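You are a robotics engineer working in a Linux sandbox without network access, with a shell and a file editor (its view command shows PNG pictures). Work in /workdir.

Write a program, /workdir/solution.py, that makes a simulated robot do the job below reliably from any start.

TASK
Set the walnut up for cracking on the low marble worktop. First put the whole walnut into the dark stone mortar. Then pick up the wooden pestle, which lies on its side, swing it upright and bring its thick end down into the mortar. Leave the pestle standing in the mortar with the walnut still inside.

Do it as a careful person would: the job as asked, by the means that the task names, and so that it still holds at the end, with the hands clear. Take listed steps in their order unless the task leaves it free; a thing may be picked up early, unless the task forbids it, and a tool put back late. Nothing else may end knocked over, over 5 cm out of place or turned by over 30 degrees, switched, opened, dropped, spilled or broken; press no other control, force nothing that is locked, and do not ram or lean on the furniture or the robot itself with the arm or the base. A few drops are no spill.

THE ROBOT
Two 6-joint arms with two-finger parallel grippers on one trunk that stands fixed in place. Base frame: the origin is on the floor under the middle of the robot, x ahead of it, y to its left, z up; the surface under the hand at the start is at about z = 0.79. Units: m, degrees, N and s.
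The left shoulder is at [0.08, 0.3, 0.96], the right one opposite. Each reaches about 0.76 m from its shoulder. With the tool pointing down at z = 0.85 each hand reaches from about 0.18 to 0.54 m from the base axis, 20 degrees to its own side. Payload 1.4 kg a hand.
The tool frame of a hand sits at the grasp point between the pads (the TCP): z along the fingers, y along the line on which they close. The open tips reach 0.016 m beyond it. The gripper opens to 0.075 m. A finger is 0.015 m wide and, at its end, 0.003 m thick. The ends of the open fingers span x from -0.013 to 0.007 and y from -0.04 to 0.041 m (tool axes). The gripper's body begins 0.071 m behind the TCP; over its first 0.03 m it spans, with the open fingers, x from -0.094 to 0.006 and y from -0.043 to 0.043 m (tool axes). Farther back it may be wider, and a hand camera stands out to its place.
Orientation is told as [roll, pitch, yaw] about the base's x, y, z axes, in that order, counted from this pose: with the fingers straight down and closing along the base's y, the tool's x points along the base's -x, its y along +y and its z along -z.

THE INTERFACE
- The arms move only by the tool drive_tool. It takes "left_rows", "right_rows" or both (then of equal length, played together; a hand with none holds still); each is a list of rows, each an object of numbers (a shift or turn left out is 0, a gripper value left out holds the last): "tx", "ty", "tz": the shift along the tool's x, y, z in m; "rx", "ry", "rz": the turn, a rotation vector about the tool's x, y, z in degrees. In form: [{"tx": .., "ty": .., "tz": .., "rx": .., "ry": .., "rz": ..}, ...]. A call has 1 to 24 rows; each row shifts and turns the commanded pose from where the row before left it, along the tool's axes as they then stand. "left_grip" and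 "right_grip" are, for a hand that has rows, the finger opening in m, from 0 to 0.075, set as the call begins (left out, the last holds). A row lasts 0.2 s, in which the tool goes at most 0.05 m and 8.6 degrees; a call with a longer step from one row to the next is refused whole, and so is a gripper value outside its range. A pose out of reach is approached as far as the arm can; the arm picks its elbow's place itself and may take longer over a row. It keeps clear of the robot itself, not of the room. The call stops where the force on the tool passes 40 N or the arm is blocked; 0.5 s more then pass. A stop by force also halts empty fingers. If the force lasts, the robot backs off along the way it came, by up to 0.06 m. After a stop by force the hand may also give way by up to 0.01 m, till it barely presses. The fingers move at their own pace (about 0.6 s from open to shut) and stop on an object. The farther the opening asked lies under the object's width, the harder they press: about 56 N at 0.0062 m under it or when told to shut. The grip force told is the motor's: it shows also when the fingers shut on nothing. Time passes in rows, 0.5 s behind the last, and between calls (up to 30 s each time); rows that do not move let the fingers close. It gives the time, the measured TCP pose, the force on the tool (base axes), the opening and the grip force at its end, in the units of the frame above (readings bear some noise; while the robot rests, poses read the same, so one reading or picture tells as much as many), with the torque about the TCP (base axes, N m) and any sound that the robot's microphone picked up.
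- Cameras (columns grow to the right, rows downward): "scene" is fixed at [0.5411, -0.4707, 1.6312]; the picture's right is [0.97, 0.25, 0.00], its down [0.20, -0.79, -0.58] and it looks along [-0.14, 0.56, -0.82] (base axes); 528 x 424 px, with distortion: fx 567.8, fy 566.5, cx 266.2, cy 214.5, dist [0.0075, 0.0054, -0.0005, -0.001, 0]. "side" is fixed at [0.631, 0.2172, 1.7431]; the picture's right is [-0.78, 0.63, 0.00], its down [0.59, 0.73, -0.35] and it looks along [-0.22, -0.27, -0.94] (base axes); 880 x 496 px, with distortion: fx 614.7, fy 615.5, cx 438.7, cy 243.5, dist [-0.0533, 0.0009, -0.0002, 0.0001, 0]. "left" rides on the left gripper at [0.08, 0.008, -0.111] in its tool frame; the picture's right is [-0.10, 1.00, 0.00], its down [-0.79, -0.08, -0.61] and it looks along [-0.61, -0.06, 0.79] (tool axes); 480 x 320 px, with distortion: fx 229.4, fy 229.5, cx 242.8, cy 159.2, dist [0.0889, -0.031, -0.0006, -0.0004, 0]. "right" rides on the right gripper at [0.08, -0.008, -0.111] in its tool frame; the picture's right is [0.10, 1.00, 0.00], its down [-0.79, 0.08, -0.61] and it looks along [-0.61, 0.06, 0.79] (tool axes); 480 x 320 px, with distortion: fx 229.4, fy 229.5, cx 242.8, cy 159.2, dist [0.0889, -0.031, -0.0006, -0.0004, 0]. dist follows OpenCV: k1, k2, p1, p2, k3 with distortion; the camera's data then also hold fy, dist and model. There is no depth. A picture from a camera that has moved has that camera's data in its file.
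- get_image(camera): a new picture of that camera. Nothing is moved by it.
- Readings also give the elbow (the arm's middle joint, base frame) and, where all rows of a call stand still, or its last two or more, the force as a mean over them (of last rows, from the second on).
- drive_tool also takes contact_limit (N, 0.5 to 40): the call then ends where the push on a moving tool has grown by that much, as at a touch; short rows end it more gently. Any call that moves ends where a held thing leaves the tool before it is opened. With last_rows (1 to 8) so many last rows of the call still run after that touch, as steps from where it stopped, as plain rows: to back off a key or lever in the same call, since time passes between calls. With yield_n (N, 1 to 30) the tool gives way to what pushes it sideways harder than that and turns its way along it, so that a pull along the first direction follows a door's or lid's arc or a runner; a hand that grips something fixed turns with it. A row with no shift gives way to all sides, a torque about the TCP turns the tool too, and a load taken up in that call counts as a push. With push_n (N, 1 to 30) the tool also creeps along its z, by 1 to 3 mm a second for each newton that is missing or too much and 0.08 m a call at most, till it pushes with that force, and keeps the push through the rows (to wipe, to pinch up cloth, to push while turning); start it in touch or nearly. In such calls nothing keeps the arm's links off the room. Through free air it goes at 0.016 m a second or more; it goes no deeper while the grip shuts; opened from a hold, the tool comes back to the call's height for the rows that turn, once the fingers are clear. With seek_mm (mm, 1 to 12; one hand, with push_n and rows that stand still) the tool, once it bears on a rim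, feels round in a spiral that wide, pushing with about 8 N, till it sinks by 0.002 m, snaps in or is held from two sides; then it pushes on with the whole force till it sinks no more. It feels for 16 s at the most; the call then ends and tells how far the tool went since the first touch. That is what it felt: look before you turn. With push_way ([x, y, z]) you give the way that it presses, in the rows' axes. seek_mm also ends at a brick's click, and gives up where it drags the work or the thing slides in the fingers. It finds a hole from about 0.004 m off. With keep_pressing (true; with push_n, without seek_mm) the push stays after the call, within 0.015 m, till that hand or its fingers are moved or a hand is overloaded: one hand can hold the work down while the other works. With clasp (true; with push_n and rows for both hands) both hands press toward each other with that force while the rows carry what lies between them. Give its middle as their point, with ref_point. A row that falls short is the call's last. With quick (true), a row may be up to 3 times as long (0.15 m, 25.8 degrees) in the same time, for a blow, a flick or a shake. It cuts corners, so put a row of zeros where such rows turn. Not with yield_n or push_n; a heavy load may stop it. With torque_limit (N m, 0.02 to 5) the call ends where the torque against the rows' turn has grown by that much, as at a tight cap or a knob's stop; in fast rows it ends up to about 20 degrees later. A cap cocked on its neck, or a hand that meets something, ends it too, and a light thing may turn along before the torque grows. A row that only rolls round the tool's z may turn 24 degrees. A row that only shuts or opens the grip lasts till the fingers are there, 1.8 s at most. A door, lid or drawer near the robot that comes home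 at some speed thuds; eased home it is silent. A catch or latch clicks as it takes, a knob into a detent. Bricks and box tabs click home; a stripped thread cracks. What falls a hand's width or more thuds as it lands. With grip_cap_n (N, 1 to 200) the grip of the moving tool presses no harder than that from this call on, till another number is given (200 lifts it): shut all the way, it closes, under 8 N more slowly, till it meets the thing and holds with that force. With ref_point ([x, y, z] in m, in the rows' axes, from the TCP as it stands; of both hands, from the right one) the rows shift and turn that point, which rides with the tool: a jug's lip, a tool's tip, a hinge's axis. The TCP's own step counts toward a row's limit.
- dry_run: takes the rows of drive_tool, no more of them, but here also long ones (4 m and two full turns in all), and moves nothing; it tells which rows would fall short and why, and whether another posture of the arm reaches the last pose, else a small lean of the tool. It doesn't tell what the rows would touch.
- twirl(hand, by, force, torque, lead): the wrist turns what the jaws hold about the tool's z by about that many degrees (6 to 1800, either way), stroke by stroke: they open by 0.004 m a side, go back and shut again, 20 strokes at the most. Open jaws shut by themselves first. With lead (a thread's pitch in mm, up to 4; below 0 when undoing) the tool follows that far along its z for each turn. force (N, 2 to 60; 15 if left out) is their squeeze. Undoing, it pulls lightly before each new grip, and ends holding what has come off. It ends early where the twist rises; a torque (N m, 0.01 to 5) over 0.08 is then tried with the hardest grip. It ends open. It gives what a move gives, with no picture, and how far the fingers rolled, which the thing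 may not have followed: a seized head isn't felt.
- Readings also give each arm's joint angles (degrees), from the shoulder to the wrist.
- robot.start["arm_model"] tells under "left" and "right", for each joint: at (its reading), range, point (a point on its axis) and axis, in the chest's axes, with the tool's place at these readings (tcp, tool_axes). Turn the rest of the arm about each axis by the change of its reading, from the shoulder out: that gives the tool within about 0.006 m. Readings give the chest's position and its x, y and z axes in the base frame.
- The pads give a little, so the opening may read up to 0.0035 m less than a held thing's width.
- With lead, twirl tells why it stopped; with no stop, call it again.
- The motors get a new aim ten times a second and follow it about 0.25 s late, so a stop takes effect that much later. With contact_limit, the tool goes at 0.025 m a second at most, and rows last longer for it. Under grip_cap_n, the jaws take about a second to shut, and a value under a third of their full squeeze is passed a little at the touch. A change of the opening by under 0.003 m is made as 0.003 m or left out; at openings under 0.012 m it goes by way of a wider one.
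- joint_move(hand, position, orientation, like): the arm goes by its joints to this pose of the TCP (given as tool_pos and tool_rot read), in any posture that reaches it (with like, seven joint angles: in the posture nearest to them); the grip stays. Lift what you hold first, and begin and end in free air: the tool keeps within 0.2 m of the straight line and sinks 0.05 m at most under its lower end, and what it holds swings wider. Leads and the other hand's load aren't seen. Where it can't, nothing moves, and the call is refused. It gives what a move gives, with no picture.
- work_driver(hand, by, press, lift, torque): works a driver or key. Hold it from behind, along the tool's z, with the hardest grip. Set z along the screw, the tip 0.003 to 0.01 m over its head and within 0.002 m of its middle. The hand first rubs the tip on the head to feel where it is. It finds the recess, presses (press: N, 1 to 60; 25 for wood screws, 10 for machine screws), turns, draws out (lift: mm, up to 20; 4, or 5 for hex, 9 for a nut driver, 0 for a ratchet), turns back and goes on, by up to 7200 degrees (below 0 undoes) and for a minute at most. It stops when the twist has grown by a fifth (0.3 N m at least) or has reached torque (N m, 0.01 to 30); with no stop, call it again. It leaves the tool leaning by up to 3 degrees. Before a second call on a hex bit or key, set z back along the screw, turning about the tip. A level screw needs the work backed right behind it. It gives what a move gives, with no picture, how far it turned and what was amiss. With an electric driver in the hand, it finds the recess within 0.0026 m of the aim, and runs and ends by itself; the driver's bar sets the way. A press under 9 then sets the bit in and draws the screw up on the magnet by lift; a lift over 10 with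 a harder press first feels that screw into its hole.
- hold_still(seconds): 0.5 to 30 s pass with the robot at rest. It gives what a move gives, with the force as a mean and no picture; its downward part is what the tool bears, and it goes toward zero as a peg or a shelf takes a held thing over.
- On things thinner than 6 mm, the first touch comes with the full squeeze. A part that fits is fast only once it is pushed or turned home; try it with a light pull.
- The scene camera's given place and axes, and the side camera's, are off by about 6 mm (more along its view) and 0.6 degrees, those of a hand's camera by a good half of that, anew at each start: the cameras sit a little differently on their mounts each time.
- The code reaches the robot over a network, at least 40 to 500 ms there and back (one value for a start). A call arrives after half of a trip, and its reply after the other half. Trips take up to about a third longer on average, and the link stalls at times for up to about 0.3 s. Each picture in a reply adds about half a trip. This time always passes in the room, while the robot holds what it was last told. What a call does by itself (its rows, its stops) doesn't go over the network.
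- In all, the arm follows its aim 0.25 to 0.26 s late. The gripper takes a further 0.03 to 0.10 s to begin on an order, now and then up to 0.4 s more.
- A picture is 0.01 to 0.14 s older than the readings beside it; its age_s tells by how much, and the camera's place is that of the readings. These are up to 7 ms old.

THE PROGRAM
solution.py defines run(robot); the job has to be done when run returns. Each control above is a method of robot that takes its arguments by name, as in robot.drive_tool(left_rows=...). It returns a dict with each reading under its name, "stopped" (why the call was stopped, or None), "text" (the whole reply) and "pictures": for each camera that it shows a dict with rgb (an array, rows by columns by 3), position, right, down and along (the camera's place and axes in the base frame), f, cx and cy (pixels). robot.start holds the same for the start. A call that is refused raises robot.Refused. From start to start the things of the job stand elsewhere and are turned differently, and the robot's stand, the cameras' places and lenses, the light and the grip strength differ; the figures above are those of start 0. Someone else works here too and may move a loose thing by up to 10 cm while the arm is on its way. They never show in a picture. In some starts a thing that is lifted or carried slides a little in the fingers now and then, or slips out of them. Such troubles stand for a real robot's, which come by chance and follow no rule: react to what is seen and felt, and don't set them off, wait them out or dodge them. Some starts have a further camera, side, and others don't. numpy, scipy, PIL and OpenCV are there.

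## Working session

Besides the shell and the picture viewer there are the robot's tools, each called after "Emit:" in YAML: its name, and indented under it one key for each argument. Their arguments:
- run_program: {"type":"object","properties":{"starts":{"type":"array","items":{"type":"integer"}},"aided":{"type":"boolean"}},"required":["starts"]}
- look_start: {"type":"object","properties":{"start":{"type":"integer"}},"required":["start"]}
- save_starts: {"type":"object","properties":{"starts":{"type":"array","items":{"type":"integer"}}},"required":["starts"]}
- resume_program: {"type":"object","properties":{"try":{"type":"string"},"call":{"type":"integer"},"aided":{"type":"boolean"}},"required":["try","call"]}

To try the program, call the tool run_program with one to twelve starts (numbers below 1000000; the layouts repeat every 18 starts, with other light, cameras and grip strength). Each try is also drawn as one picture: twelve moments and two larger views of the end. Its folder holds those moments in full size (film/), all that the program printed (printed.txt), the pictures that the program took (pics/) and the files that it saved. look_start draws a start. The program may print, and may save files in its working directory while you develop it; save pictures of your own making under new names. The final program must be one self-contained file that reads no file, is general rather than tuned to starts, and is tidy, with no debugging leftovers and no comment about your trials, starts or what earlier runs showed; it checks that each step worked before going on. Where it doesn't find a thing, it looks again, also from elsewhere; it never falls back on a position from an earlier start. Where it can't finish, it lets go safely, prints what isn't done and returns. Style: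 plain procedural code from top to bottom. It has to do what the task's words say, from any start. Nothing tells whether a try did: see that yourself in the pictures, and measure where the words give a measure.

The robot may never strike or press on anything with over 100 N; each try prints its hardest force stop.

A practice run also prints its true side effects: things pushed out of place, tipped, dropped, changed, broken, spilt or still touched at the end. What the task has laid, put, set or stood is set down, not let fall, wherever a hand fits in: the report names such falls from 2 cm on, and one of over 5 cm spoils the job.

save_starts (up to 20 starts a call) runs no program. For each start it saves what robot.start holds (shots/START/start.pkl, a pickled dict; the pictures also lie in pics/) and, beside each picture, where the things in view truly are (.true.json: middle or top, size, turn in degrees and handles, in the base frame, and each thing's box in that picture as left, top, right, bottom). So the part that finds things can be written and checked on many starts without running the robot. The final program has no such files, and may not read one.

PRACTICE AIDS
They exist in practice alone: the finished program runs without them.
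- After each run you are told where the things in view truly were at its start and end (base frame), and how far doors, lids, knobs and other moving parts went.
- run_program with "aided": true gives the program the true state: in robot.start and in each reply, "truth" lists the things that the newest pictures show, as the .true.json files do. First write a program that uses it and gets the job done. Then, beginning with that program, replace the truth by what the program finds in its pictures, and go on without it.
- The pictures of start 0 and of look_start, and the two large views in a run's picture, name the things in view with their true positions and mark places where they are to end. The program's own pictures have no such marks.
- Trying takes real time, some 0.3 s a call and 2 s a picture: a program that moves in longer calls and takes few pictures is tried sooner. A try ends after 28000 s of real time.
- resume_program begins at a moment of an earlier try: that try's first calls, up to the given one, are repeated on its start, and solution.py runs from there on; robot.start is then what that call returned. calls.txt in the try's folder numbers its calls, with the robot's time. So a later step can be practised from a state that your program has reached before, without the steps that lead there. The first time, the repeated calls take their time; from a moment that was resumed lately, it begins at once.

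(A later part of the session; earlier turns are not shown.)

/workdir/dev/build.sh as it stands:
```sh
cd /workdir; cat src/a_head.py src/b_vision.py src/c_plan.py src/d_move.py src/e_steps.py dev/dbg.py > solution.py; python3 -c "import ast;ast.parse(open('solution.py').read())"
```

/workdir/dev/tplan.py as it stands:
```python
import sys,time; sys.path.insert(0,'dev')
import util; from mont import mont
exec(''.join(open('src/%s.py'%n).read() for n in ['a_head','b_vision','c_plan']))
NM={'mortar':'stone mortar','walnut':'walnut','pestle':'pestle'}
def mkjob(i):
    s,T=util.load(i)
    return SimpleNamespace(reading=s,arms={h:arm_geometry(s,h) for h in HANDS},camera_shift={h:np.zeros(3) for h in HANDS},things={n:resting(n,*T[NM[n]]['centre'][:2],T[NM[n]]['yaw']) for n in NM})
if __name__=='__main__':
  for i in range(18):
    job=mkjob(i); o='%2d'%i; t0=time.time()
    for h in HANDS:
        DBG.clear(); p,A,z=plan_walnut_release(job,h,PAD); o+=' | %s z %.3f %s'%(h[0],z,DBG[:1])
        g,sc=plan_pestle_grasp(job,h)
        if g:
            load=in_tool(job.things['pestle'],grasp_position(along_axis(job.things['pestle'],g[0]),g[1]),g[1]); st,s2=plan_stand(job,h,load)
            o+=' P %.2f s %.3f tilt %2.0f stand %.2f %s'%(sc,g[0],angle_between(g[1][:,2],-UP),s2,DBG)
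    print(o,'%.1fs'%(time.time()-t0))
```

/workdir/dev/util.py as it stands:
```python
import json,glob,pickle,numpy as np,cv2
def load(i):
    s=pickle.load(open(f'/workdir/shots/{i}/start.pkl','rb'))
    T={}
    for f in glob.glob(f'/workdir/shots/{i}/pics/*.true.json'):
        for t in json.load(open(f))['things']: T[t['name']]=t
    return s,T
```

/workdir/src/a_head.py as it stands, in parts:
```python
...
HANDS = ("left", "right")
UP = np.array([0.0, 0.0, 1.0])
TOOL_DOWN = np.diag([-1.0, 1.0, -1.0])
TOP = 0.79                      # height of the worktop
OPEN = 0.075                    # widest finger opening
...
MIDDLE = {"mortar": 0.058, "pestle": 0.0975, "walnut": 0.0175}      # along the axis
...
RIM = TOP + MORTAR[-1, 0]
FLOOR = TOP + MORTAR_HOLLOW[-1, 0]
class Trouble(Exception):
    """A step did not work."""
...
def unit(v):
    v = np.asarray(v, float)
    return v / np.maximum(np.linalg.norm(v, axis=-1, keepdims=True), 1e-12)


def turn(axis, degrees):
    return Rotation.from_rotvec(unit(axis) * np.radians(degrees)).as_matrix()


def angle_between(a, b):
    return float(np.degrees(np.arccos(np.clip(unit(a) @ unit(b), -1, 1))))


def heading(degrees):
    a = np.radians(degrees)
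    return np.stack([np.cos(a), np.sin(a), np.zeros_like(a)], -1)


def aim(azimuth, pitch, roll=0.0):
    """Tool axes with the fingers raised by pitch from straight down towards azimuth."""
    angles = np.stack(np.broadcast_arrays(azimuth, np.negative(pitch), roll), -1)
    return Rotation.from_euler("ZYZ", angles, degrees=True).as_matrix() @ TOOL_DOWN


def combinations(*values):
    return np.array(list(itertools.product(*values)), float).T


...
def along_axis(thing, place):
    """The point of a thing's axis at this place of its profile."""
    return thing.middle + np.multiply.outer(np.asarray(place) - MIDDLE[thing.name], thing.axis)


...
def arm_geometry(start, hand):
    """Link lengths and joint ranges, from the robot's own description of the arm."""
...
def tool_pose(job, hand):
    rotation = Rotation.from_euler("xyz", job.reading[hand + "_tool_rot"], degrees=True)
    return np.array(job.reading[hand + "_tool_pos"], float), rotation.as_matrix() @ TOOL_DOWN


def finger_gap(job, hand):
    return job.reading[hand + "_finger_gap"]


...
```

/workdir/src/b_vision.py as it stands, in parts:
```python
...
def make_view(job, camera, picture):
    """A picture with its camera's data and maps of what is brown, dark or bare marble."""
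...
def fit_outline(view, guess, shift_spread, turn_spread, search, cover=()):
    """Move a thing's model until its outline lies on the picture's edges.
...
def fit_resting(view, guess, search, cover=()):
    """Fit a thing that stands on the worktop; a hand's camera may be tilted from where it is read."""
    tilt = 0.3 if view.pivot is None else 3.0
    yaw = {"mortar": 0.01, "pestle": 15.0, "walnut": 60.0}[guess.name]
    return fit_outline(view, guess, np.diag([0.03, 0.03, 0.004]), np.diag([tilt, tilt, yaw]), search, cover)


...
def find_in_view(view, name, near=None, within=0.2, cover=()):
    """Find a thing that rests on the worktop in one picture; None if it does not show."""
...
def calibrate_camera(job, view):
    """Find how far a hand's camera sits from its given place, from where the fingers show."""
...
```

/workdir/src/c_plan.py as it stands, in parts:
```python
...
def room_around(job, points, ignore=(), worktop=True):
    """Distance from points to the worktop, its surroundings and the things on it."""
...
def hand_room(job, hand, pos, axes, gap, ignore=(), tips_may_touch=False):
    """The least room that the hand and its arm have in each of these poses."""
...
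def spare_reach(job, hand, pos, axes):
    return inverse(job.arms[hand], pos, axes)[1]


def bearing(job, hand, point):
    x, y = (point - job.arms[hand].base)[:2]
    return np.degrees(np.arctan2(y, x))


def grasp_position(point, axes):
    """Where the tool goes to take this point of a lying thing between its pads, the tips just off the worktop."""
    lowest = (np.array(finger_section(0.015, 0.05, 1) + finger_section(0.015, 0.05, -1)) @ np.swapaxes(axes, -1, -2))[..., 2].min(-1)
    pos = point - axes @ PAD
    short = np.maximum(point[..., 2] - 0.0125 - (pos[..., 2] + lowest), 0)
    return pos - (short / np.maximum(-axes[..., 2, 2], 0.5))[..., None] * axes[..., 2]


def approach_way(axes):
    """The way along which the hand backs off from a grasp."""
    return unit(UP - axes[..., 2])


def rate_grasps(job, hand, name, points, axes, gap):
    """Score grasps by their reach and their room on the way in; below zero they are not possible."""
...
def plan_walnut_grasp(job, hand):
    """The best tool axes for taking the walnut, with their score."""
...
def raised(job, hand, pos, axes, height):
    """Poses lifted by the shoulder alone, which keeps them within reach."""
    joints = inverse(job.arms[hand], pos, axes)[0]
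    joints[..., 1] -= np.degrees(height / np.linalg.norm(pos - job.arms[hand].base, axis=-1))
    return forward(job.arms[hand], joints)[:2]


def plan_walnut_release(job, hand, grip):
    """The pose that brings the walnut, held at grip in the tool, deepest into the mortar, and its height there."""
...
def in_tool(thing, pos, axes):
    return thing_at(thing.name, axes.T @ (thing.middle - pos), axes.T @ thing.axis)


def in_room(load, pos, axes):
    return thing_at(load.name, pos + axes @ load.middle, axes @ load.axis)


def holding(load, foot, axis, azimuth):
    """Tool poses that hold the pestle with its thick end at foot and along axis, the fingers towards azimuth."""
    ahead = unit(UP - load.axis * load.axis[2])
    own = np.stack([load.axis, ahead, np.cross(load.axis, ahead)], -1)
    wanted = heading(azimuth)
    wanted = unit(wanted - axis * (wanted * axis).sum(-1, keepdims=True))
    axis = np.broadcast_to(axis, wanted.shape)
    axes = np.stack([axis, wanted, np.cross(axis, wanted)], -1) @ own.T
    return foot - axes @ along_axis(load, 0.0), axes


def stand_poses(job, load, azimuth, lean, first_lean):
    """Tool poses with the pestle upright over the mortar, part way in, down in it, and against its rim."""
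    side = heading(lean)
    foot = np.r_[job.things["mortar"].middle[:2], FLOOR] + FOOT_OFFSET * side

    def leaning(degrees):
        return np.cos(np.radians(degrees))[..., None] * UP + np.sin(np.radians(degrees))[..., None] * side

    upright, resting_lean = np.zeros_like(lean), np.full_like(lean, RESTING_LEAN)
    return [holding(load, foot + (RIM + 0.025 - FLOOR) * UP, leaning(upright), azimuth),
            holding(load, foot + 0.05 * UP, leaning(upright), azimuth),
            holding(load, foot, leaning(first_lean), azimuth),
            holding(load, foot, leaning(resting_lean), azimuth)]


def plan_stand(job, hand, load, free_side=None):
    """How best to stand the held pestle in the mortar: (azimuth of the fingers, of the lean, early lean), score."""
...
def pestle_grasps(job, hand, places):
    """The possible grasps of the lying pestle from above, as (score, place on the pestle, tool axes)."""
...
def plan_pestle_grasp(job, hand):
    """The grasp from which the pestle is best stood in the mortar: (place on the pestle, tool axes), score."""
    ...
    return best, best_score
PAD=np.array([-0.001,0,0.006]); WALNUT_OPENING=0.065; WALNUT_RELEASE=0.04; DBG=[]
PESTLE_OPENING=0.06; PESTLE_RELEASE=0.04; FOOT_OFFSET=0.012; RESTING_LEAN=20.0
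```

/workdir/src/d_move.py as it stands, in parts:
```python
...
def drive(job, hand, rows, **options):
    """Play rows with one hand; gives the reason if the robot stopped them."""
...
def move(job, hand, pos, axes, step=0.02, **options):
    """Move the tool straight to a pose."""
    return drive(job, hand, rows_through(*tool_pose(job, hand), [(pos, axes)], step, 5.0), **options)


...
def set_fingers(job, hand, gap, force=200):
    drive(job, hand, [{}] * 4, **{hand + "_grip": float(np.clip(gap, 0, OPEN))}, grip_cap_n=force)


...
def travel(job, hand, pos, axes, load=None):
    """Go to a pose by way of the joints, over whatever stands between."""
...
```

```bash
cd /workdir && cp -r src src_v1 && python3 - <<'E'
import re
p=open('src/c_plan.py').read()
old=p[p.index('def holding('):p.index('def stand_poses(')]
new='''def holding(load, foot, axis, fingers):
    """Tool poses that hold the pestle with its thick end at foot and along axis, the fingers pointing as near as may be."""
    ahead = unit(UP - load.axis * load.axis[2])
    own = np.stack([load.axis, ahead, np.cross(load.axis, ahead)], -1)
    fingers = unit(fingers - axis * (fingers * axis).sum(-1, keepdims=True))
    axis = np.broadcast_to(axis, fingers.shape)
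    axes = np.stack([axis, fingers, np.cross(axis, fingers)], -1) @ own.T
    return foot - axes @ along_axis(load, 0.0), axes


'''
p=p.replace(old,new).replace('leaning(upright), azimuth)','leaning(upright), heading(azimuth))').replace('leaning(first_lean), azimuth)','leaning(first_lean), heading(azimuth))').replace('leaning(resting_lean), azimuth)','leaning(resting_lean), heading(azimuth))')
p=p.replace('''PAD=np.array(''','''

def plan_rest(job, hand, load):
    """Where to lay the held pestle so that it can be taken squarely: the tool's pose there, and a score."""
    x, y, yaw = combinations(np.arange(0.42, 0.57, 0.02), np.arange(-0.22, 0.35, 0.02), range(-180, 180, 15))
    waist = np.c_[x, y, np.full_like(x, TOP + 0.0155)]
    axis = unit(heading(yaw) - 0.03 * UP)
    line = waist[:, None] + (np.linspace(0, 0.195, 8) - WAIST)[:, None] * axis[:, None]
    good = (line[..., 0].min(1) > 0.42) & (room_around(job, line, worktop=False).min(1) > 0.05)
    good &= spare_reach(job, hand, waist, aim(yaw, 0)) > -30
    waist, axis, yaw = waist[good], axis[good], yaw[good]
    pos, axes = holding(load, waist - WAIST * axis, axis, -UP)
    again = rate_grasps(job, hand, "pestle", waist, aim(yaw, 3), PESTLE_OPENING)
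    score = rate_grasps(job, hand, "pestle", pos + axes @ PAD, axes, PESTLE_OPENING) + again
    here, here_axes = tool_pose(job, hand)
    score -= 2 * np.linalg.norm(pos - here, axis=-1) + 0.3 * (1 - axes[:, :, 1] @ here_axes[:, 1])
    best = score.argmax()
    DBG[:]=[waist[best].round(2).tolist(),float(yaw[best]),again[best].round(2)]
    return pos[best], axes[best], score[best]
WAIST=0.128
PAD=np.array(''')
open('src/c_plan.py','w').write(p)
E
cat > dev/t5.py <<'E'
import sys; sys.path.insert(0,'dev')
from tplan import *
for i in range(18):
    job=mkjob(i); h='left'; t0=time.time()
    sc,place,axes=max(pestle_grasps(job,h,(0.1,0.115,0.128)),key=lambda g:g[0])
    P=job.things.pop('pestle'); pos=grasp_position(along_axis(P,place),axes); load=in_tool(P,pos,axes)
    job.reading=dict(job.reading); job.reading['left_tool_pos']=pos; job.reading['left_tool_rot']=Rotation.from_matrix(axes@TOOL_DOWN.T).as_euler('xyz',degrees=True)
    p,A,s=plan_rest(job,h,load); d=list(DBG)
    job.things['pestle']=in_room(load,p,A); g,s2=plan_pestle_grasp(job,h)
    load=in_tool(job.things['pestle'],grasp_position(along_axis(job.things['pestle'],g[0]),g[1]),g[1]); st,s3=plan_stand(job,h,load)
    print(i,'%.2f s%.3f tilt %.0f'%(sc,place,angle_between(axes[:,2],-UP)),'rest %.2f'%s,d,'then %.2f s%.3f tilt %.0f stand %.2f'%(s2,g[0],angle_between(g[1][:,2],-UP),s3),DBG,'%.1fs'%(time.time()-t0))
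E
python3 dev/t5.py
```

```text
0 2.83 s0.100 tilt 15 rest 5.96 [[0.52, 0.2, 0.81], 45.0, np.float64(3.08)] then 6.04 s0.128 tilt 0 stand 2.99 [0.0, -60.0, 0.0, 14.0, 0.024] 0.7s
1 2.67 s0.100 tilt 25 rest 5.88 [[0.52, 0.18, 0.81], 45.0, np.float64(3.08)] then 6.01 s0.128 tilt 5 stand 3.01 [0.0, -90.0, 0.0, 23.0, 0.024] 0.7s
2 2.83 s0.100 tilt 15 rest 5.97 [[0.52, 0.18, 0.81], 45.0, np.float64(3.08)] then 5.95 s0.128 tilt 0 stand 2.99 [0.0, 60.0, 0.0, 15.0, 0.024] 0.7s
3 2.83 s0.100 tilt 15 rest 5.97 [[0.52, 0.18, 0.81], 45.0, np.float64(3.08)] then 6.01 s0.128 tilt 5 stand 3.01 [0.0, -90.0, 0.0, 16.0, 0.024] 0.6s
4 2.75 s0.100 tilt 20 rest 5.88 [[0.52, 0.22, 0.81], 45.0, np.float64(3.08)] then 6.05 s0.128 tilt 0 stand 2.97 [0.0, -90.0, 0.0, 17.0, 0.024] 0.6s
5 2.67 s0.100 tilt 25 rest 6.00 [[0.52, 0.16, 0.81], 45.0, np.float64(3.08)] then 6.01 s0.128 tilt 5 stand 3.01 [0.0, -90.0, 0.0, 14.0, 0.024] 0.7s
6 2.92 s0.100 tilt 10 rest 5.98 [[0.52, 0.22, 0.81], 45.0, np.float64(3.08)] then 6.07 s0.128 tilt 0 stand 2.99 [0.0, -60.0, 0.0, 35.0, 0.024] 0.6s
7 2.67 s0.100 tilt 25 rest 5.88 [[0.52, 0.18, 0.81], 45.0, np.float64(3.08)] then 6.01 s0.128 tilt 5 stand 3.01 [0.0, -90.0, 0.0, 20.0, 0.024] 0.6s
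8 2.75 s0.100 tilt 20 rest 5.95 [[0.52, 0.16, 0.81], 45.0, np.float64(3.08)] then 5.81 s0.128 tilt 0 stand 2.99 [0.0, -60.0, 0.0, 18.0, 0.024] 0.7s
9 2.96 s0.100 tilt 5 rest 6.00 [[0.52, 0.16, 0.81], 45.0, np.float64(3.08)] then 5.97 s0.128 tilt 5 stand 2.97 [0.0, 60.0, 0.0, 13.0, 0.024] 0.7s
10 2.75 s0.100 tilt 20 rest 5.88 [[0.52, 0.22, 0.81], 45.0, np.float64(3.08)] then 6.05 s0.128 tilt 0 stand 2.97 [0.0, -90.0, 0.0, 18.0, 0.024] 0.6s
11 2.42 s0.100 tilt 40 rest 5.86 [[0.52, 0.16, 0.81], 45.0, np.float64(3.08)] then 6.01 s0.128 tilt 5 stand 3.01 [0.0, -90.0, 0.0, 25.0, 0.024] 0.7s
12 2.58 s0.100 tilt 30 rest 5.86 [[0.52, 0.16, 0.81], 45.0, np.float64(3.08)] then 6.01 s0.128 tilt 5 stand 3.01 [0.0, -90.0, 0.0, 28.0, 0.024] 0.7s
13 2.83 s0.100 tilt 15 rest 5.97 [[0.52, 0.18, 0.81], 45.0, np.float64(3.08)] then 6.01 s0.128 tilt 5 stand 3.01 [0.0, -90.0, 0.0, 27.0, 0.024] 0.6s
14 2.67 s0.100 tilt 25 rest 5.88 [[0.52, 0.18, 0.81], 45.0, np.float64(3.08)] then 6.01 s0.128 tilt 5 stand 3.01 [0.0, -90.0, 0.0, 23.0, 0.024] 0.6s
15 2.92 s0.100 tilt 10 rest 5.98 [[0.52, 0.22, 0.81], 45.0, np.float64(3.08)] then 6.07 s0.128 tilt 0 stand 2.99 [0.0, -60.0, 0.0, 29.0, 0.024] 0.6s
16 3.00 s0.100 tilt 5 rest 6.06 [[0.52, 0.18, 0.81], 45.0, np.float64(3.08)] then 6.01 s0.128 tilt 5 stand 3.01 [0.0, -90.0, 0.0, 19.0, 0.024] 0.6s
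17 2.92 s0.100 tilt 10 rest 5.98 [[0.52, 0.22, 0.81], 45.0, np.float64(3.08)] then 6.07 s0.128 tilt 0 stand 2.99 [0.0, -60.0, 0.0, 16.0, 0.024] 0.5s
```

```bash
cd /workdir && cat > src/e_steps.py <<'E'


# ---------------------------------------------------------------- the steps

def fixed_cameras(job):
    return [camera for camera in job.robot.start["pictures"] if camera not in HANDS]


def find_in_views(views, name, cover):
    fits = [find_in_view(view, name, cover=cover) for view in views]
    fits = sorted((fit for fit in fits if fit is not None), key=certainty, reverse=True)
    return fits[0] if fits else None


def viewing_pose(job, hand, point, distance):
    """A pose from which the hand's camera sees this point above the fingertips."""
    swing, pitch, far = combinations((-30, -15, 0, 15, 30), range(0, 71, 5), distance + np.array([0, 0.03, 0.06, 0.1]))
    axes = aim(bearing(job, hand, point) + swing, pitch)
    pos = point - np.einsum("nij,nj->ni", axes, np.array([0.08, 0, -0.111]) + far[:, None] * unit([-0.38, 0, 0.92]))
    good = (spare_reach(job, hand, pos, axes) > 5) & (hand_room(job, hand, pos, axes, OPEN) > 0.025)
    if not good.any():
        raise Trouble("no place to look from")
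    best = np.where(good, pitch + np.abs(swing) + 300 * far, np.inf).argmin()
    return pos[best], axes[best]


def see_closely(job, hand, name, within=0.16):
    view = look(job, hand)
    fit = find_in_view(view, name, near=job.things[name].middle, within=within)
    SHOW("close", fit)
    if fit is None:
        raise Trouble("the %s is not where it was seen" % name)
    job.things[name] = fit
    return fit


def follow(job, hand, name):
    fit = fit_resting(look(job, hand), job.things[name], 0.012)
    SHOW("follow", fit)
    job.things[name] = fit


def yaw_turn(thing):
    return turn(UP, np.degrees(np.arctan2(thing.axis[1], thing.axis[0])) if thing.name == "pestle" else 0.0)


def take(job, hand, name, place, axes, opening):
    own_axes = yaw_turn(job.things[name]).T @ axes
    set_fingers(job, hand, opening)
    for back in (0.05, 0.022, 0.0):
        axes = yaw_turn(job.things[name]) @ own_axes
        pos = grasp_position(along_axis(job.things[name], place), axes) + back * approach_way(axes)
        if back > 0.04:
            travel(job, hand, pos, axes)
        else:
            move(job, hand, pos, axes, step=0.008)
        follow(job, hand, name)
    NOTE("target", grasp_position(along_axis(job.things[name], place), axes).round(4), tool_pose(job, hand)[0])
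    load = in_tool(job.things[name], *tool_pose(job, hand))
    set_fingers(job, hand, 0, GRIP)
    del job.things[name]
    load.middle[1] = 0
    load.axis = unit(load.axis * [1, 0, 1])
    pos, axes = tool_pose(job, hand)
    move(job, hand, *raised(job, hand, pos, axes, 0.045), step=0.012)
    return see_load(job, hand, load)


def see_load(job, hand, load):
    pos, axes = tool_pose(job, hand)
    view = look(job, hand)
    view.pivot = None
    fit = fit_outline(view, in_room(load, pos, axes), axes @ np.diag([0.008, 0.001, 0.004]),
                      axes @ np.diag([0.01, 3, 1] if load.name == "pestle" else [30, 30, 0.01]), 0.01)
    SHOW("held", fit)
    new = in_tool(fit, pos, axes)
    NOTE("load", load.middle.round(4), load.axis.round(3), "->", new.middle.round(4), new.axis.round(3))
    return new


def press_down(job, hand, force=3, rows=12):
    axes = tool_pose(job, hand)[1]
    return drive(job, hand, [{}] * rows, push_n=force, push_way=list(map(float, axes.T @ -UP)))


def put_walnut(job):
    hand = min(HANDS, key=lambda h: plan_walnut_release(job, h, PAD)[2] - 0.01 * plan_walnut_grasp(job, h)[1])
    home = tool_pose(job, hand)
    travel(job, hand, *viewing_pose(job, hand, job.things["walnut"].middle, 0.25))
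    see_closely(job, hand, "walnut")
    axes, score = plan_walnut_grasp(job, hand)
    load = take(job, hand, "walnut", MIDDLE["walnut"], axes, WALNUT_OPENING)
    travel(job, hand, *viewing_pose(job, hand, job.things["mortar"].middle + 0.05 * UP, 0.22), load)
    see_closely(job, hand, "mortar")
    pos, axes, height = plan_walnut_release(job, hand, load.middle)
    NOTE("release", height, DBG, pos.round(4))
    over = raised(job, hand, pos, axes, RIM + 0.03 - height)
    travel(job, hand, *over, load)
    fit = fit_resting(look(job, hand), job.things["mortar"], 0.015)
    SHOW("over", fit)
    if fit.quality > 0.5 and fit.seen > 0.4:
        job.things["mortar"] = fit
    pos, axes, height = plan_walnut_release(job, hand, load.middle)
    NOTE("release", height, DBG, pos.round(4))
    move(job, hand, *raised(job, hand, pos, axes, (RIM + 0.03 - height) / 2), step=0.008)
    move(job, hand, pos, axes, step=0.006)
    for camera in fixed_cameras(job):
        look(job, camera)
    TELL("at release")
    set_fingers(job, hand, finger_gap(job, hand) + 0.012)
    move(job, hand, *raised(job, hand, *tool_pose(job, hand), RIM + 0.05 - height), step=0.012)
    travel(job, hand, *viewing_pose(job, hand, np.r_[job.things["mortar"].middle[:2], FLOOR], 0.28))
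    set_fingers(job, hand, OPEN)
    look(job, hand)
    if hand == "right":
        travel(job, hand, *home)
    for camera in fixed_cameras(job):
        look(job, camera)
    TELL("after release")


def get_pestle(job, hand):
    travel(job, hand, *viewing_pose(job, hand, job.things["pestle"].middle, 0.27))
    see_closely(job, hand, "pestle")
    grasp, score = plan_pestle_grasp(job, hand)
    if score < 5.4:
        _, place, axes = max(pestle_grasps(job, hand, (0.09, 0.1, 0.115)), key=lambda grasp: grasp[0])
        load = take(job, hand, "pestle", place, axes, PESTLE_OPENING)
        pos, axes, _ = plan_rest(job, hand, load)
        NOTE("rest", DBG, pos.round(4))
        travel(job, hand, pos + 0.03 * UP, axes, load)
        move(job, hand, pos + 0.01 * UP, axes, step=0.008)
        press_down(job, hand)
        for camera in fixed_cameras(job):
            look(job, camera)
        TELL("laid")
        job.things["pestle"] = in_room(load, *tool_pose(job, hand))
        set_fingers(job, hand, PESTLE_OPENING)
        pos, axes = tool_pose(job, hand)
        move(job, hand, pos + 0.05 * approach_way(axes), axes, step=0.012)
        follow(job, hand, "pestle")
        TELL("let go")
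        grasp, score = plan_pestle_grasp(job, hand)
    NOTE("grasp", grasp[0], angle_between(grasp[1][:, 2], -UP), score)
    return take(job, hand, "pestle", *grasp, PESTLE_OPENING)


def run(robot):
    job = SimpleNamespace(robot=robot, reading=robot.start, things={}, camera_shift={hand: np.zeros(3) for hand in HANDS},
                          arms={hand: arm_geometry(robot.start, hand) for hand in HANDS})
    try:
        for hand in HANDS:
            job.camera_shift[hand], _ = calibrate_camera(job, make_view(job, hand, robot.start["pictures"][hand]))
        views = [look(job, camera) for camera in fixed_cameras(job)]
        for name in ("mortar", "pestle", "walnut"):
            job.things[name] = find_in_views(views, name, list(job.things.values()))
            SHOW("fixed", job.things[name])
        put_walnut(job)
        hand = "left"
        load = get_pestle(job, hand)
        (azimuth, lean, first_lean), score = plan_stand(job, hand, load)
        NOTE("stand", DBG, score)
        poses = stand_poses(job, load, np.array(azimuth), np.array(lean), np.array(first_lean))
        travel(job, hand, *poses[0], load)
        load = see_load(job, hand, load)
        for camera in fixed_cameras(job):
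            look(job, camera)
        TELL("hover")
        pickle.dump(dict(arms=job.arms, things=job.things, shift=job.camera_shift, load=load, plan=(azimuth, lean, first_lean)), open("state.pkl", "wb"))
    except Trouble as trouble:
        print("TROUBLE", trouble)
    finally:
        SAVE()
GRIP=30
E
cat > dev/dbg.py <<'E'
import pickle
NM={'mortar':'stone mortar','walnut':'walnut','pestle':'pestle'}
LOG=[]; CALLS=[0]; TRUTH={}; LINES=[]
def NOTE(*a): LINES.append(' '.join(str(x) for x in a).replace('np.float64',''))
def _truth(r):
    tr=r.get('truth',[]); tr=tr.get('things',[]) if isinstance(tr,dict) else tr
    for t in tr: TRUTH[t['name']]=t
def TRACE(job,hand,rows,options):
    r=job.reading; CALLS[0]+=1
    NOTE('    c%d t%.0f %s n%d %s -> %s %s gap %.4f F%s %s'%(CALLS[0],r['t'],hand[0],len(rows),{k:np.round(v,3).tolist() for k,v in options.items()} or '',r[hand+'_tool_pos'],r[hand+'_tool_rot'],r[hand+'_finger_gap'],r[hand+'_ft_force'],r['stopped'] or ''),
      *[l[:160] for l in r['text'].split('\n') if 'reach' in l or 'sound' in l or 'heard' in l or 'push' in l])
def look(job,camera):
    r=job.robot.get_image(camera=camera); CALLS[0]+=1
    _truth(r)
    LOG.append(dict(camera=camera,picture=r['pictures'][camera],reading={k:v for k,v in job.reading.items() if k not in('pictures','text')},shift=dict(job.camera_shift),truth=dict(TRUTH),things={k:(v.middle,v.axis) for k,v in job.things.items() if v is not None}))
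    return make_view(job,camera,r['pictures'][camera])
def SHOW(label,fit):
    if fit is None: NOTE(label,'none #%d'%(len(LOG)-1)); return
    t=TRUTH.get(NM[fit.name]); 
    NOTE(label,'#%d'%(len(LOG)-1),fit.name,fit.middle.round(4),fit.axis.round(2),'q %.2f seen %.2f fill %.2f apart %.2f strain %.1f'%(fit.quality,fit.seen,fit.filled,fit.apart,fit.strain) if hasattr(fit,'seen') else '', '' if t is None else 'vs truth %s'%((fit.middle-t['centre'])*1e3).round(0))
    if LOG: LOG[-1].setdefault('fits',[]).append((fit.name,fit.middle,fit.axis))
def TELL(label):
    NOTE('TRUE',label,'#%d'%(len(LOG)-1),*['%s %s y%s t%s z%s |'%(n,t['centre'],t.get('yaw'),t.get('tilt'),t.get('foot_top_z')) for n in NM for t in [TRUTH.get(NM[n])] if t])
def SAVE():
    pickle.dump(LOG,open('log.pkl','wb')); open('trace.txt','w').write('\n'.join(LINES)+'\n')
E
sh dev/build.sh
```

```text
(no output)
```

Emit:
run_program:
  starts: [0,4]
  aided: true

```text
start 0: the program ran to its end; ended at 89 s after 68 calls; force stops 0; side effects: pestle is still touched; picture: runs/006_start0/film.png
truly, at the start (base frame, m): walnut middle [0.633, -0.116, 0.806], turned 31.0 degrees; stone mortar middle [0.469, 0.004, 0.848], turned -8.0 degrees; pestle middle [0.55, 0.15, 0.807], turned 0.0 degrees; curtain ring middle [0.332, 0.176, 0.7], slid to 0.0 (shut 0.0, open 0.159); pecorino piece middle [0.62, -0.39, 0.825], turned -96.0 degrees; curtain ring middle [0.332, -0.14, 0.7], slid to 0.0 (shut 0.0, open 0.399); pecorino piece middle [0.62, -0.45, 0.825], turned -82.0 degrees; wooden board middle [0.65, -0.42, 0.8], turned -90.0 degrees; dry bread crust middle [0.675, -0.39, 0.825], turned -98.0 degrees; curtain ring middle [0.332, 0.055, 0.7], slid to 0.0 (shut 0.0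, open 0.239); dry bread crust middle [0.675, -0.45, 0.825], turned -95.0 degrees
truly, at the end (base frame, m): walnut middle [0.472, 0.007, 0.836], turned 56.0 degrees; stone mortar middle [0.47, 0.005, 0.848], turned -7.0 degrees; pestle middle [0.472, 0.024, 1.021], turned 119.0 degrees; pecorino piece middle [0.62, -0.39, 0.825], turned -96.0 degrees; curtain ring middle [0.332, -0.14, 0.7], slid to 0.0 (shut 0.0, open 0.399); pecorino piece middle [0.62, -0.45, 0.825], turned -82.0 degrees; wooden board middle [0.65, -0.42, 0.8], turned -90.0 degrees; dry bread crust middle [0.675, -0.39, 0.825], turned -98.0 degrees; dry bread crust middle [0.675, -0.45, 0.825], turned -95.0 degrees
truly, parts that move: curtain ring slides from 0 (shut) to 159 (open) mm: 0 at the start, 0 to 0 on the way, 0 at the end; curtain ring slides from 0 (shut) to 399 (open) mm: 0 at the start, 0 to 0 on the way, 0 at the end; curtain ring slides from 0 (shut) to 239 (open) mm: 0 at the start, 0 to 0 on the way, 0 at the end

start 4: the program ran to its end; ended at 100 s after 69 calls; force stops 0; side effects: pestle is still touched; picture: runs/006_start4/film.png
truly, at the start (base frame, m): walnut middle [0.459, -0.133, 0.806], turned -49.0 degrees; stone mortar middle [0.755, 0.024, 0.848], turned -95.0 degrees; pestle middle [0.6, 0.2, 0.807], turned 0.0 degrees; curtain ring middle [0.382, -0.316, 0.7], slid to 0.0 (shut 0.0, open 0.558); curtain ring middle [0.382, 0.368, 0.7], slid to 0.0 (shut 0.0, open 0.08); curtain ring middle [0.382, 0.226, 0.7], slid to 0.0 (shut 0.0, open 0.159); curtain ring middle [0.382, -0.202, 0.7], slid to 0.0 (shut 0.0, open 0.478); curtain ring middle [0.382, -0.405, 0.7], slid to 0.0 (shut 0.0, open 0.638); curtain ring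 middle [0.382, -0.494, 0.7], slid to 0.0 (shut 0.0, open 0.718); curtain ring middle [0.382, 0.105, 0.7], slid to 0.0 (shut 0.0, open 0.239); curtain ring middle [0.382, -0.09, 0.7], slid to 0.0 (shut 0.0, open 0.399); pecorino piece middle [0.67, -0.34, 0.825], turned -96.0 degrees; pecorino piece middle [0.67, -0.4, 0.825], turned -82.0 degrees; wooden board middle [0.7, -0.37, 0.8], turned -90.0 degrees; dry bread crust middle [0.725, -0.34, 0.825], turned -98.0 degrees; dry bread crust middle [0.725, -0.4, 0.825], turned -95.0 degrees
truly, at the end (base frame, m): walnut middle [0.759, 0.025, 0.836], turned -23.0 degrees; stone mortar middle [0.755, 0.024, 0.848], turned -95.0 degrees; pestle middle [0.738, 0.017, 1.026], turned 174.0 degrees; curtain ring middle [0.382, -0.316, 0.7], slid to 0.0 (shut 0.0, open 0.558); curtain ring middle [0.382, -0.202, 0.7], slid to 0.0 (shut 0.0, open 0.478); curtain ring middle [0.382, -0.405, 0.7], slid to 0.0 (shut 0.0, open 0.638); curtain ring middle [0.382, -0.494, 0.7], slid to 0.0 (shut 0.0, open 0.718); curtain ring middle [0.382, -0.09, 0.7], slid to 0.0 (shut 0.0, open 0.399); pecorino piece middle [0.67, -0.34, 0.825], turned -96.0 degrees; pecorino piece middle [0.67, -0.4, 0.825], turned -82.0 degrees; wooden board middle [0.7, -0.37, 0.8], turned -90.0 degrees; dry bread crust middle [0.725, -0.34, 0.825], turned -98.0 degrees; dry bread crust middle [0.725, -0.4, 0.825], turned -95.0 degrees; curtain ring middle [0.382, -0.001, 0.7], slid to 0.0 (shut 0.0, open 0.319); oven door middle [1.093, 0.064, 1.044], turned to -0.0 degrees (shut 0.0, open 88.0)
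truly, parts that move: curtain ring slides from 0 (shut) to 558 (open) mm: 0 at the start, 0 to 0 on the way, 0 at the end; curtain ring slides from 0 (shut) to 80 (open) mm: 0 at the start, 0 to 0 on the way, 0 at the end; curtain ring slides from 0 (shut) to 159 (open) mm: 0 at the start, 0 to 0 on the way, 0 at the end; curtain ring slides from 0 (shut) to 478 (open) mm: 0 at the start, 0 to 0 on the way, 0 at the end; curtain ring slides from 0 (shut) to 638 (open) mm: 0 at the start, 0 to 0 on the way, 0 at the end; curtain ring slides from 0 (shut) to 718 (open) mm: 0 at the start, 0 to 0 on the way, 0 at the end; curtain ring slides from 0 (shut) to 239 (open) mm: 0 at the start, 0 to 0 on the way, 0 at the end; curtain ring slides from 0 (shut) to 399 (open) mm: 0 at the start, 0 to 0 on the way, 0 at the end
```

```bash
cd /workdir && cat runs/006_start0/trace.txt | cut -c1-260
```

```text
fixed #1 mortar [ 0.473  -0.0024  0.8514] [-0. -0.  1.] q 1.00 seen 1.00 fill 0.92 apart 1.00 strain 1.7 vs truth [ 4. -6.  3.]
fixed #1 pestle [0.5556 0.1433 0.8062] [ 1.    0.   -0.03] q 0.96 seen 1.00 fill 0.89 apart 0.89 strain 1.4 vs truth [ 6. -7. -1.]
fixed #1 walnut [ 0.6361 -0.1227  0.806 ] [0.95 0.32 0.  ] q 0.92 seen 1.00 fill 0.92 apart 1.00 strain 0.3 vs truth [ 3. -7. -0.]
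    c3 t6 r n12  -> [0.5707, -0.1441, 0.9106] [0.3, -24.8, 16.9] gap 0.0749 F[-11.7, -3.0, -1.8] 
close #2 walnut [ 0.6354 -0.108   0.8105] [1.   0.08 0.03] q 0.88 seen 1.00 fill 0.88 apart 1.00 strain 1.0 vs truth [2. 8. 5.]
    c5 t7 r n4 {'right_grip': 0.065, 'grip_cap_n': 200} -> [0.5723, -0.1434, 0.9115] [0.0, -25.3, 17.0] gap 0.0650 F[1.8, -0.5, 1.1] 
    c6 t9 r n5  -> [0.6194, -0.1146, 0.8676] [0.1, -35.1, 18.3] gap 0.0650 F[-9.0, -2.6, 0.3] 
follow #3 walnut [ 0.6331 -0.1118  0.8115] [0.97 0.22 0.03] q 0.90 seen 1.00 fill 0.90 apart 1.00 strain 0.3 vs truth [0. 4. 5.]
    c8 t11 r n4  -> [0.6239, -0.1132, 0.8377] [0.0, -35.2, 18.2] gap 0.0650 F[-0.9, -1.1, 2.0] 
follow #4 walnut [ 0.6319 -0.1137  0.8113] [0.92 0.4  0.03] q 0.92 seen 1.00 fill 0.89 apart 1.00 strain 0.2 vs truth [-1.  2.  5.]
    c10 t12 r n3  -> [0.6263, -0.1135, 0.8125] [0.1, -34.7, 18.9] gap 0.0650 F[2.7, 1.3, 0.3] 
follow #5 walnut [ 0.6322 -0.1158  0.811 ] [0.87 0.49 0.03] q 0.85 seen 1.00 fill 0.87 apart 1.00 strain 0.1 vs truth [-1.  0.  5.]
target [ 0.6281 -0.1171  0.8154] [ 0.6263 -0.1135  0.8125]
    c12 t15 r n4 {'right_grip': 0.0, 'grip_cap_n': 30} -> [0.6279, -0.1131, 0.8118] [0.0, -35.1, 18.9] gap 0.0282 F[0.5, 1.0, 1.1] 
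    c13 t17 r n4  -> [0.6306, -0.1122, 0.8365] [0.0, -37.0, 18.9] gap 0.0282 F[2.9, 0.3, -3.2] 
held #6 walnut [ 0.6365 -0.1105  0.8342] [ 0.95  0.26 -0.16] q 0.91 seen 0.47 fill 0.92 apart 1.00 strain 0.6 vs truth [2. 1. 5.]
load [-0.0031  0.      0.0039] [-0.838  0.     0.546] -> [-0.0035 -0.0003  0.0055] [-0.69  -0.062  0.721]
    c15 t20 r n13  -> [0.4427, -0.0244, 1.0024] [-0.6, -22.5, 36.2] gap 0.0282 F[2.0, 2.0, 3.3] 
    c16 t21 r n1  -> [0.4439, -0.0238, 0.9811] [0.0, -19.1, 35.9] gap 0.0282 F[1.0, 2.0, -0.4] 
close #7 mortar [0.4706 0.0141 0.8526] [ 0.02 -0.05  1.  ] q 0.67 seen 0.79 fill 0.86 apart 0.82 strain 1.4 vs truth [ 2. 10.  5.]
release 0.8530000000000001 [20.0, 0.005, 0.002] [0.4703 0.0142 0.857 ]
    c18 t23 r n5  -> [0.4799, 0.0178, 0.9395] [-0.1, -29.0, 37.0] gap 0.0282 F[-6.1, -4.8, -1.0] 
over #8 mortar [0.4698 0.0126 0.8527] [ 0.04 -0.06  1.  ] q 0.83 seen 0.49 fill 0.86 apart 0.90 strain 0.3 vs truth [1. 9. 5.]
release 0.8530000000000001 [20.0, 0.005, 0.002] [0.4694 0.0128 0.857 ]
    c20 t25 r n6  -> [0.4762, 0.0178, 0.8964] [-0.1, -25.0, 37.4] gap 0.0282 F[-6.5, -4.6, -0.6] 
    c21 t28 r n7  -> [0.4708, 0.0145, 0.865] [0.0, -21.1, 37.6] gap 0.0282 F[-7.4, -6.2, 2.4] 
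TRUE at release #10 mortar [0.469, 0.004, 0.848] y-8.0 t0 z[0.79, 0.906] | walnut [0.475, 0.011, 0.859] y52.0 t14 z[0.839, 0.878] | pestle [0.55, 0.15, 0.807] y0.0 t92 z[0.785, 0.828] |
    c24 t29 r n4 {'right_grip': 0.04, 'grip_cap_n': 200} -> [0.4732, 0.0112, 0.865] [-0.5, -20.9, 37.2] gap 0.0400 F[-3.7, -6.0, 1.6] 
    c25 t32 r n9  -> [0.4764, 0.0181, 0.9394] [0.1, -29.3, 37.4] gap 0.0403 F[2.8, 1.1, -1.1] 
    c26 t34 r n6  -> [0.4181, -0.0244, 0.9713] [0.3, -17.2, 37.5] gap 0.0403 F[-4.8, -4.2, -2.0] 
    c27 t34 r n1  -> [0.4184, -0.0256, 0.9549] [0.0, -14.5, 37.3] gap 0.0403 F[-1.1, -0.1, 0.9] 
    c28 t36 r n4 {'right_grip': 0.075, 'grip_cap_n': 200} -> [0.4184, -0.0257, 0.9549] [-0.2, -14.5, 37.4] gap 0.0749 F[-0.1, -0.4, 1.2] 
    c30 t40 r n15  -> [0.3985, -0.3009, 0.8777] [-0.1, 0.4, 0.2] gap 0.0749 F[6.7, 0.7, -0.4] 
TRUE after release #13 mortar [0.47, 0.005, 0.848] y-7.0 t0 z[0.79, 0.906] | walnut [0.472, 0.007, 0.836] y56.0 t0 z[0.82, 0.851] | pestle [0.55, 0.15, 0.807] y0.0 t92 z[0.785, 0.828] |
    c33 t44 l n15  -> [0.5133, 0.1589, 0.943] [-0.1, -10.4, -17.2] gap 0.0749 F[-11.7, 3.6, -4.2] 
close #14 pestle [0.5462 0.1507 0.8048] [ 1.    0.01 -0.03] q 0.96 seen 0.82 fill 0.90 apart 1.00 strain 1.5 vs truth [-4.  1. -2.]
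    c35 t47 l n4 {'left_grip': 0.06, 'grip_cap_n': 200} -> [0.5132, 0.1588, 0.9429] [-0.1, -10.2, -17.2] gap 0.0602 F[-6.8, 3.3, -1.3] 
    c36 t48 l n3  -> [0.5289, 0.1493, 0.8674] [-0.4, -10.6, 0.5] gap 0.0602 F[-7.1, 1.7, 0.3] 
follow #15 pestle [0.551  0.1507 0.8042] [ 1.    0.02 -0.05] q 0.90 seen 0.81 fill 0.93 apart 1.00 strain 0.4 vs truth [ 1.  1. -3.]
    c38 t50 l n5  -> [0.5377, 0.1492, 0.8222] [0.3, -9.2, 0.9] gap 0.0602 F[-8.7, 2.4, -1.1] 
follow #16 pestle [0.5503 0.152  0.8052] [ 1.    0.02 -0.05] q 0.72 seen 0.75 fill 0.90 apart 1.00 strain 0.3 vs truth [ 0.  2. -2.]
    c40 t51 l n2  -> [0.5431, 0.1508, 0.8157] [0.0, -10.1, 1.0] gap 0.0602 F[-4.9, 0.4, 0.5] 
follow #17 pestle [0.5498 0.1522 0.8052] [ 1.    0.02 -0.06] q 0.80 seen 0.69 fill 0.91 apart 0.98 strain 0.1 vs truth [-0.  2. -2.]
target [0.5402 0.152  0.8114] [0.5431 0.1508 0.8157]
    c42 t54 l n4 {'left_grip': 0.0, 'grip_cap_n': 30} -> [0.5419, 0.1519, 0.8096] [0.1, -9.9, 1.0] gap 0.0275 F[-3.0, 0.5, 0.0] 
    c43 t56 l n4  -> [0.5508, 0.1499, 0.8404] [-0.9, -13.0, 1.2] gap 0.0275 F[11.3, -3.5, -1.3] 
held #18 pestle [0.5588 0.1502 0.8332] [ 1.    0.02 -0.04] q 0.85 seen 0.49 fill 0.93 apart 0.99 strain 0.9 vs truth [-0.  1. -4.]
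load [-0.0047  0.      0.0115] [-0.972  0.     0.235] -> [-0.0061  0.0002  0.0088] [-0.965  0.     0.262]
rest [[0.52, 0.22, 0.81], 45.0, (3.08)] [0.4929 0.1926 0.8135]
    c45 t58 l n9  -> [0.4936, 0.1926, 0.8443] [-0.3, -13.4, 44.9] gap 0.0275 F[6.6, -1.6, -0.8] 
    c46 t60 l n3  -> [0.4962, 0.1924, 0.834] [-1.4, -14.4, 45.3] gap 0.0275 F[1.8, 0.1, 1.3] 
    c47 t62 l n12 {'push_n': 3, 'push_way': [0.249, 0.024, 0.968]} -> [0.4971, 0.1924, 0.8089] [-1.6, -14.5, 45.5] gap 0.0275 F[2.7, -1.1, 4.4] 
TRUE laid #20 mortar [0.47, 0.005, 0.848] y-7.0 t0 z[0.79, 0.906] | walnut [0.472, 0.007, 0.836] y56.0 t0 z[0.82, 0.851] | pestle [0.503, 0.197, 0.807] y101.0 t92 z[0.784, 0.829] |
    c50 t65 l n4 {'left_grip': 0.06, 'grip_cap_n': 200} -> [0.497, 0.192, 0.8093] [-1.6, -14.5, 45.4] gap 0.0605 F[0.4, -0.7, -0.3] 
    c51 t66 l n5  -> [0.4879, 0.1914, 0.8416] [-0.2, -13.7, 45.2] gap 0.0605 F[-0.2, 0.9, -2.8] 
follow #21 pestle [0.5017 0.2061 0.8035] [ 0.72  0.69 -0.02] q 0.91 seen 0.81 fill 0.79 apart 0.98 strain 0.6 vs truth [ 5.  3. -3.]
TRUE let go #21 mortar [0.47, 0.005, 0.848] y-7.0 t0 z[0.79, 0.906] | walnut [0.472, 0.007, 0.836] y56.0 t0 z[0.82, 0.851] | pestle [0.497, 0.203, 0.807] y130.0 t92 z[0.778, 0.835] |
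grasp 0.128 0.0 6.055934491252139
    c53 t69 l n4 {'left_grip': 0.06, 'grip_cap_n': 200} -> [0.488, 0.1913, 0.8417] [-0.2, -13.7, 45.2] gap 0.0605 F[-0.8, 0.0, -1.3] 
    c54 t71 l n9  -> [0.5258, 0.225, 0.8711] [-0.9, -1.5, 44.0] gap 0.0605 F[-6.8, 0.1, -1.0] 
    c55 t72 l n1  -> [0.5243, 0.2258, 0.8613] [-0.5, -0.2, 44.2] gap 0.0605 F[4.0, -1.4, 1.4] 
follow #22 pestle [0.5014 0.207  0.8043] [ 0.72  0.7  -0.05] q 0.96 seen 0.50 fill 0.87 apart 1.00 strain 0.4 vs truth [ 4.  4. -3.]
    c57 t74 l n4  -> [0.5212, 0.2268, 0.828] [0.6, 0.7, 43.7] gap 0.0605 F[-13.3, 0.7, -1.2] 
follow #23 pestle [0.5026 0.2079 0.8047] [ 0.72  0.69 -0.06] q 0.95 seen 0.50 fill 0.86 apart 1.00 strain 0.4 vs truth [ 6.  5. -2.]
    c59 t75 l n3  -> [0.5258, 0.2283, 0.8126] [-0.5, -0.1, 43.8] gap 0.0605 F[1.2, -0.3, 1.1] 
follow #24 pestle [0.5049 0.2098 0.8049] [ 0.72  0.69 -0.06] q 0.86 seen 0.45 fill 0.85 apart 1.00 strain 0.1 vs truth [ 8.  7. -2.]
target [0.5261 0.2303 0.8089] [0.5258 0.2283 0.8126]
    c61 t78 l n4 {'left_grip': 0.0, 'grip_cap_n': 30} -> [0.5243, 0.2293, 0.808] [-0.3, 0.1, 43.9] gap 0.0230 F[-5.2, -0.4, 0.0] 
    c62 t79 l n4  -> [0.5334, 0.2289, 0.8358] [-3.1, -2.6, 44.0] gap 0.0230 F[5.5, -0.7, -2.3] 
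held #25 pestle [0.5158 0.2101 0.829 ] [ 0.72  0.7  -0.03] q 0.78 seen 0.26 fill 0.77 apart 1.00 strain 1.2 vs truth [ 9.  7. -3.]
load [0.0278 0.     0.0077] [-0.998  0.     0.066] -> [ 0.026  -0.001   0.0057] [-0.997  0.008  0.076]
stand [0.0, 60.0, 12.0, 20.0, 0.021] 2.4340543369452163
    c64 t85 l n24  -> [0.5503, 0.0813, 1.0498] [-42.2, -64.0, 22.0] gap 0.0230 F[8.2, -2.5, 0.8] 
    c65 t88 l n11  -> [0.4722, 0.0246, 1.0551] [169.1, -86.5, 156.2] gap 0.0230 F[-0.2, 0.5, 2.8] 
held #26 pestle [0.4767 0.021  1.0327] [ 0.01 -0.02  1.  ] q 0.89 seen 0.28 fill 0.26 apart 0.81 strain 0.6 vs truth [ 5. -3. 12.]
load [ 0.026  -0.001   0.0057] [-0.997  0.008  0.076] -> [ 0.0227 -0.0007  0.0044] [-0.997  0.005  0.081]
TRUE hover #28 mortar [0.47, 0.005, 0.848] y-7.0 t0 z[0.79, 0.906] | walnut [0.472, 0.007, 0.836] y56.0 t0 z[0.82, 0.851] | pestle [0.472, 0.024, 1.021] y119.0 t2 z[0.922, 1.119] |
```

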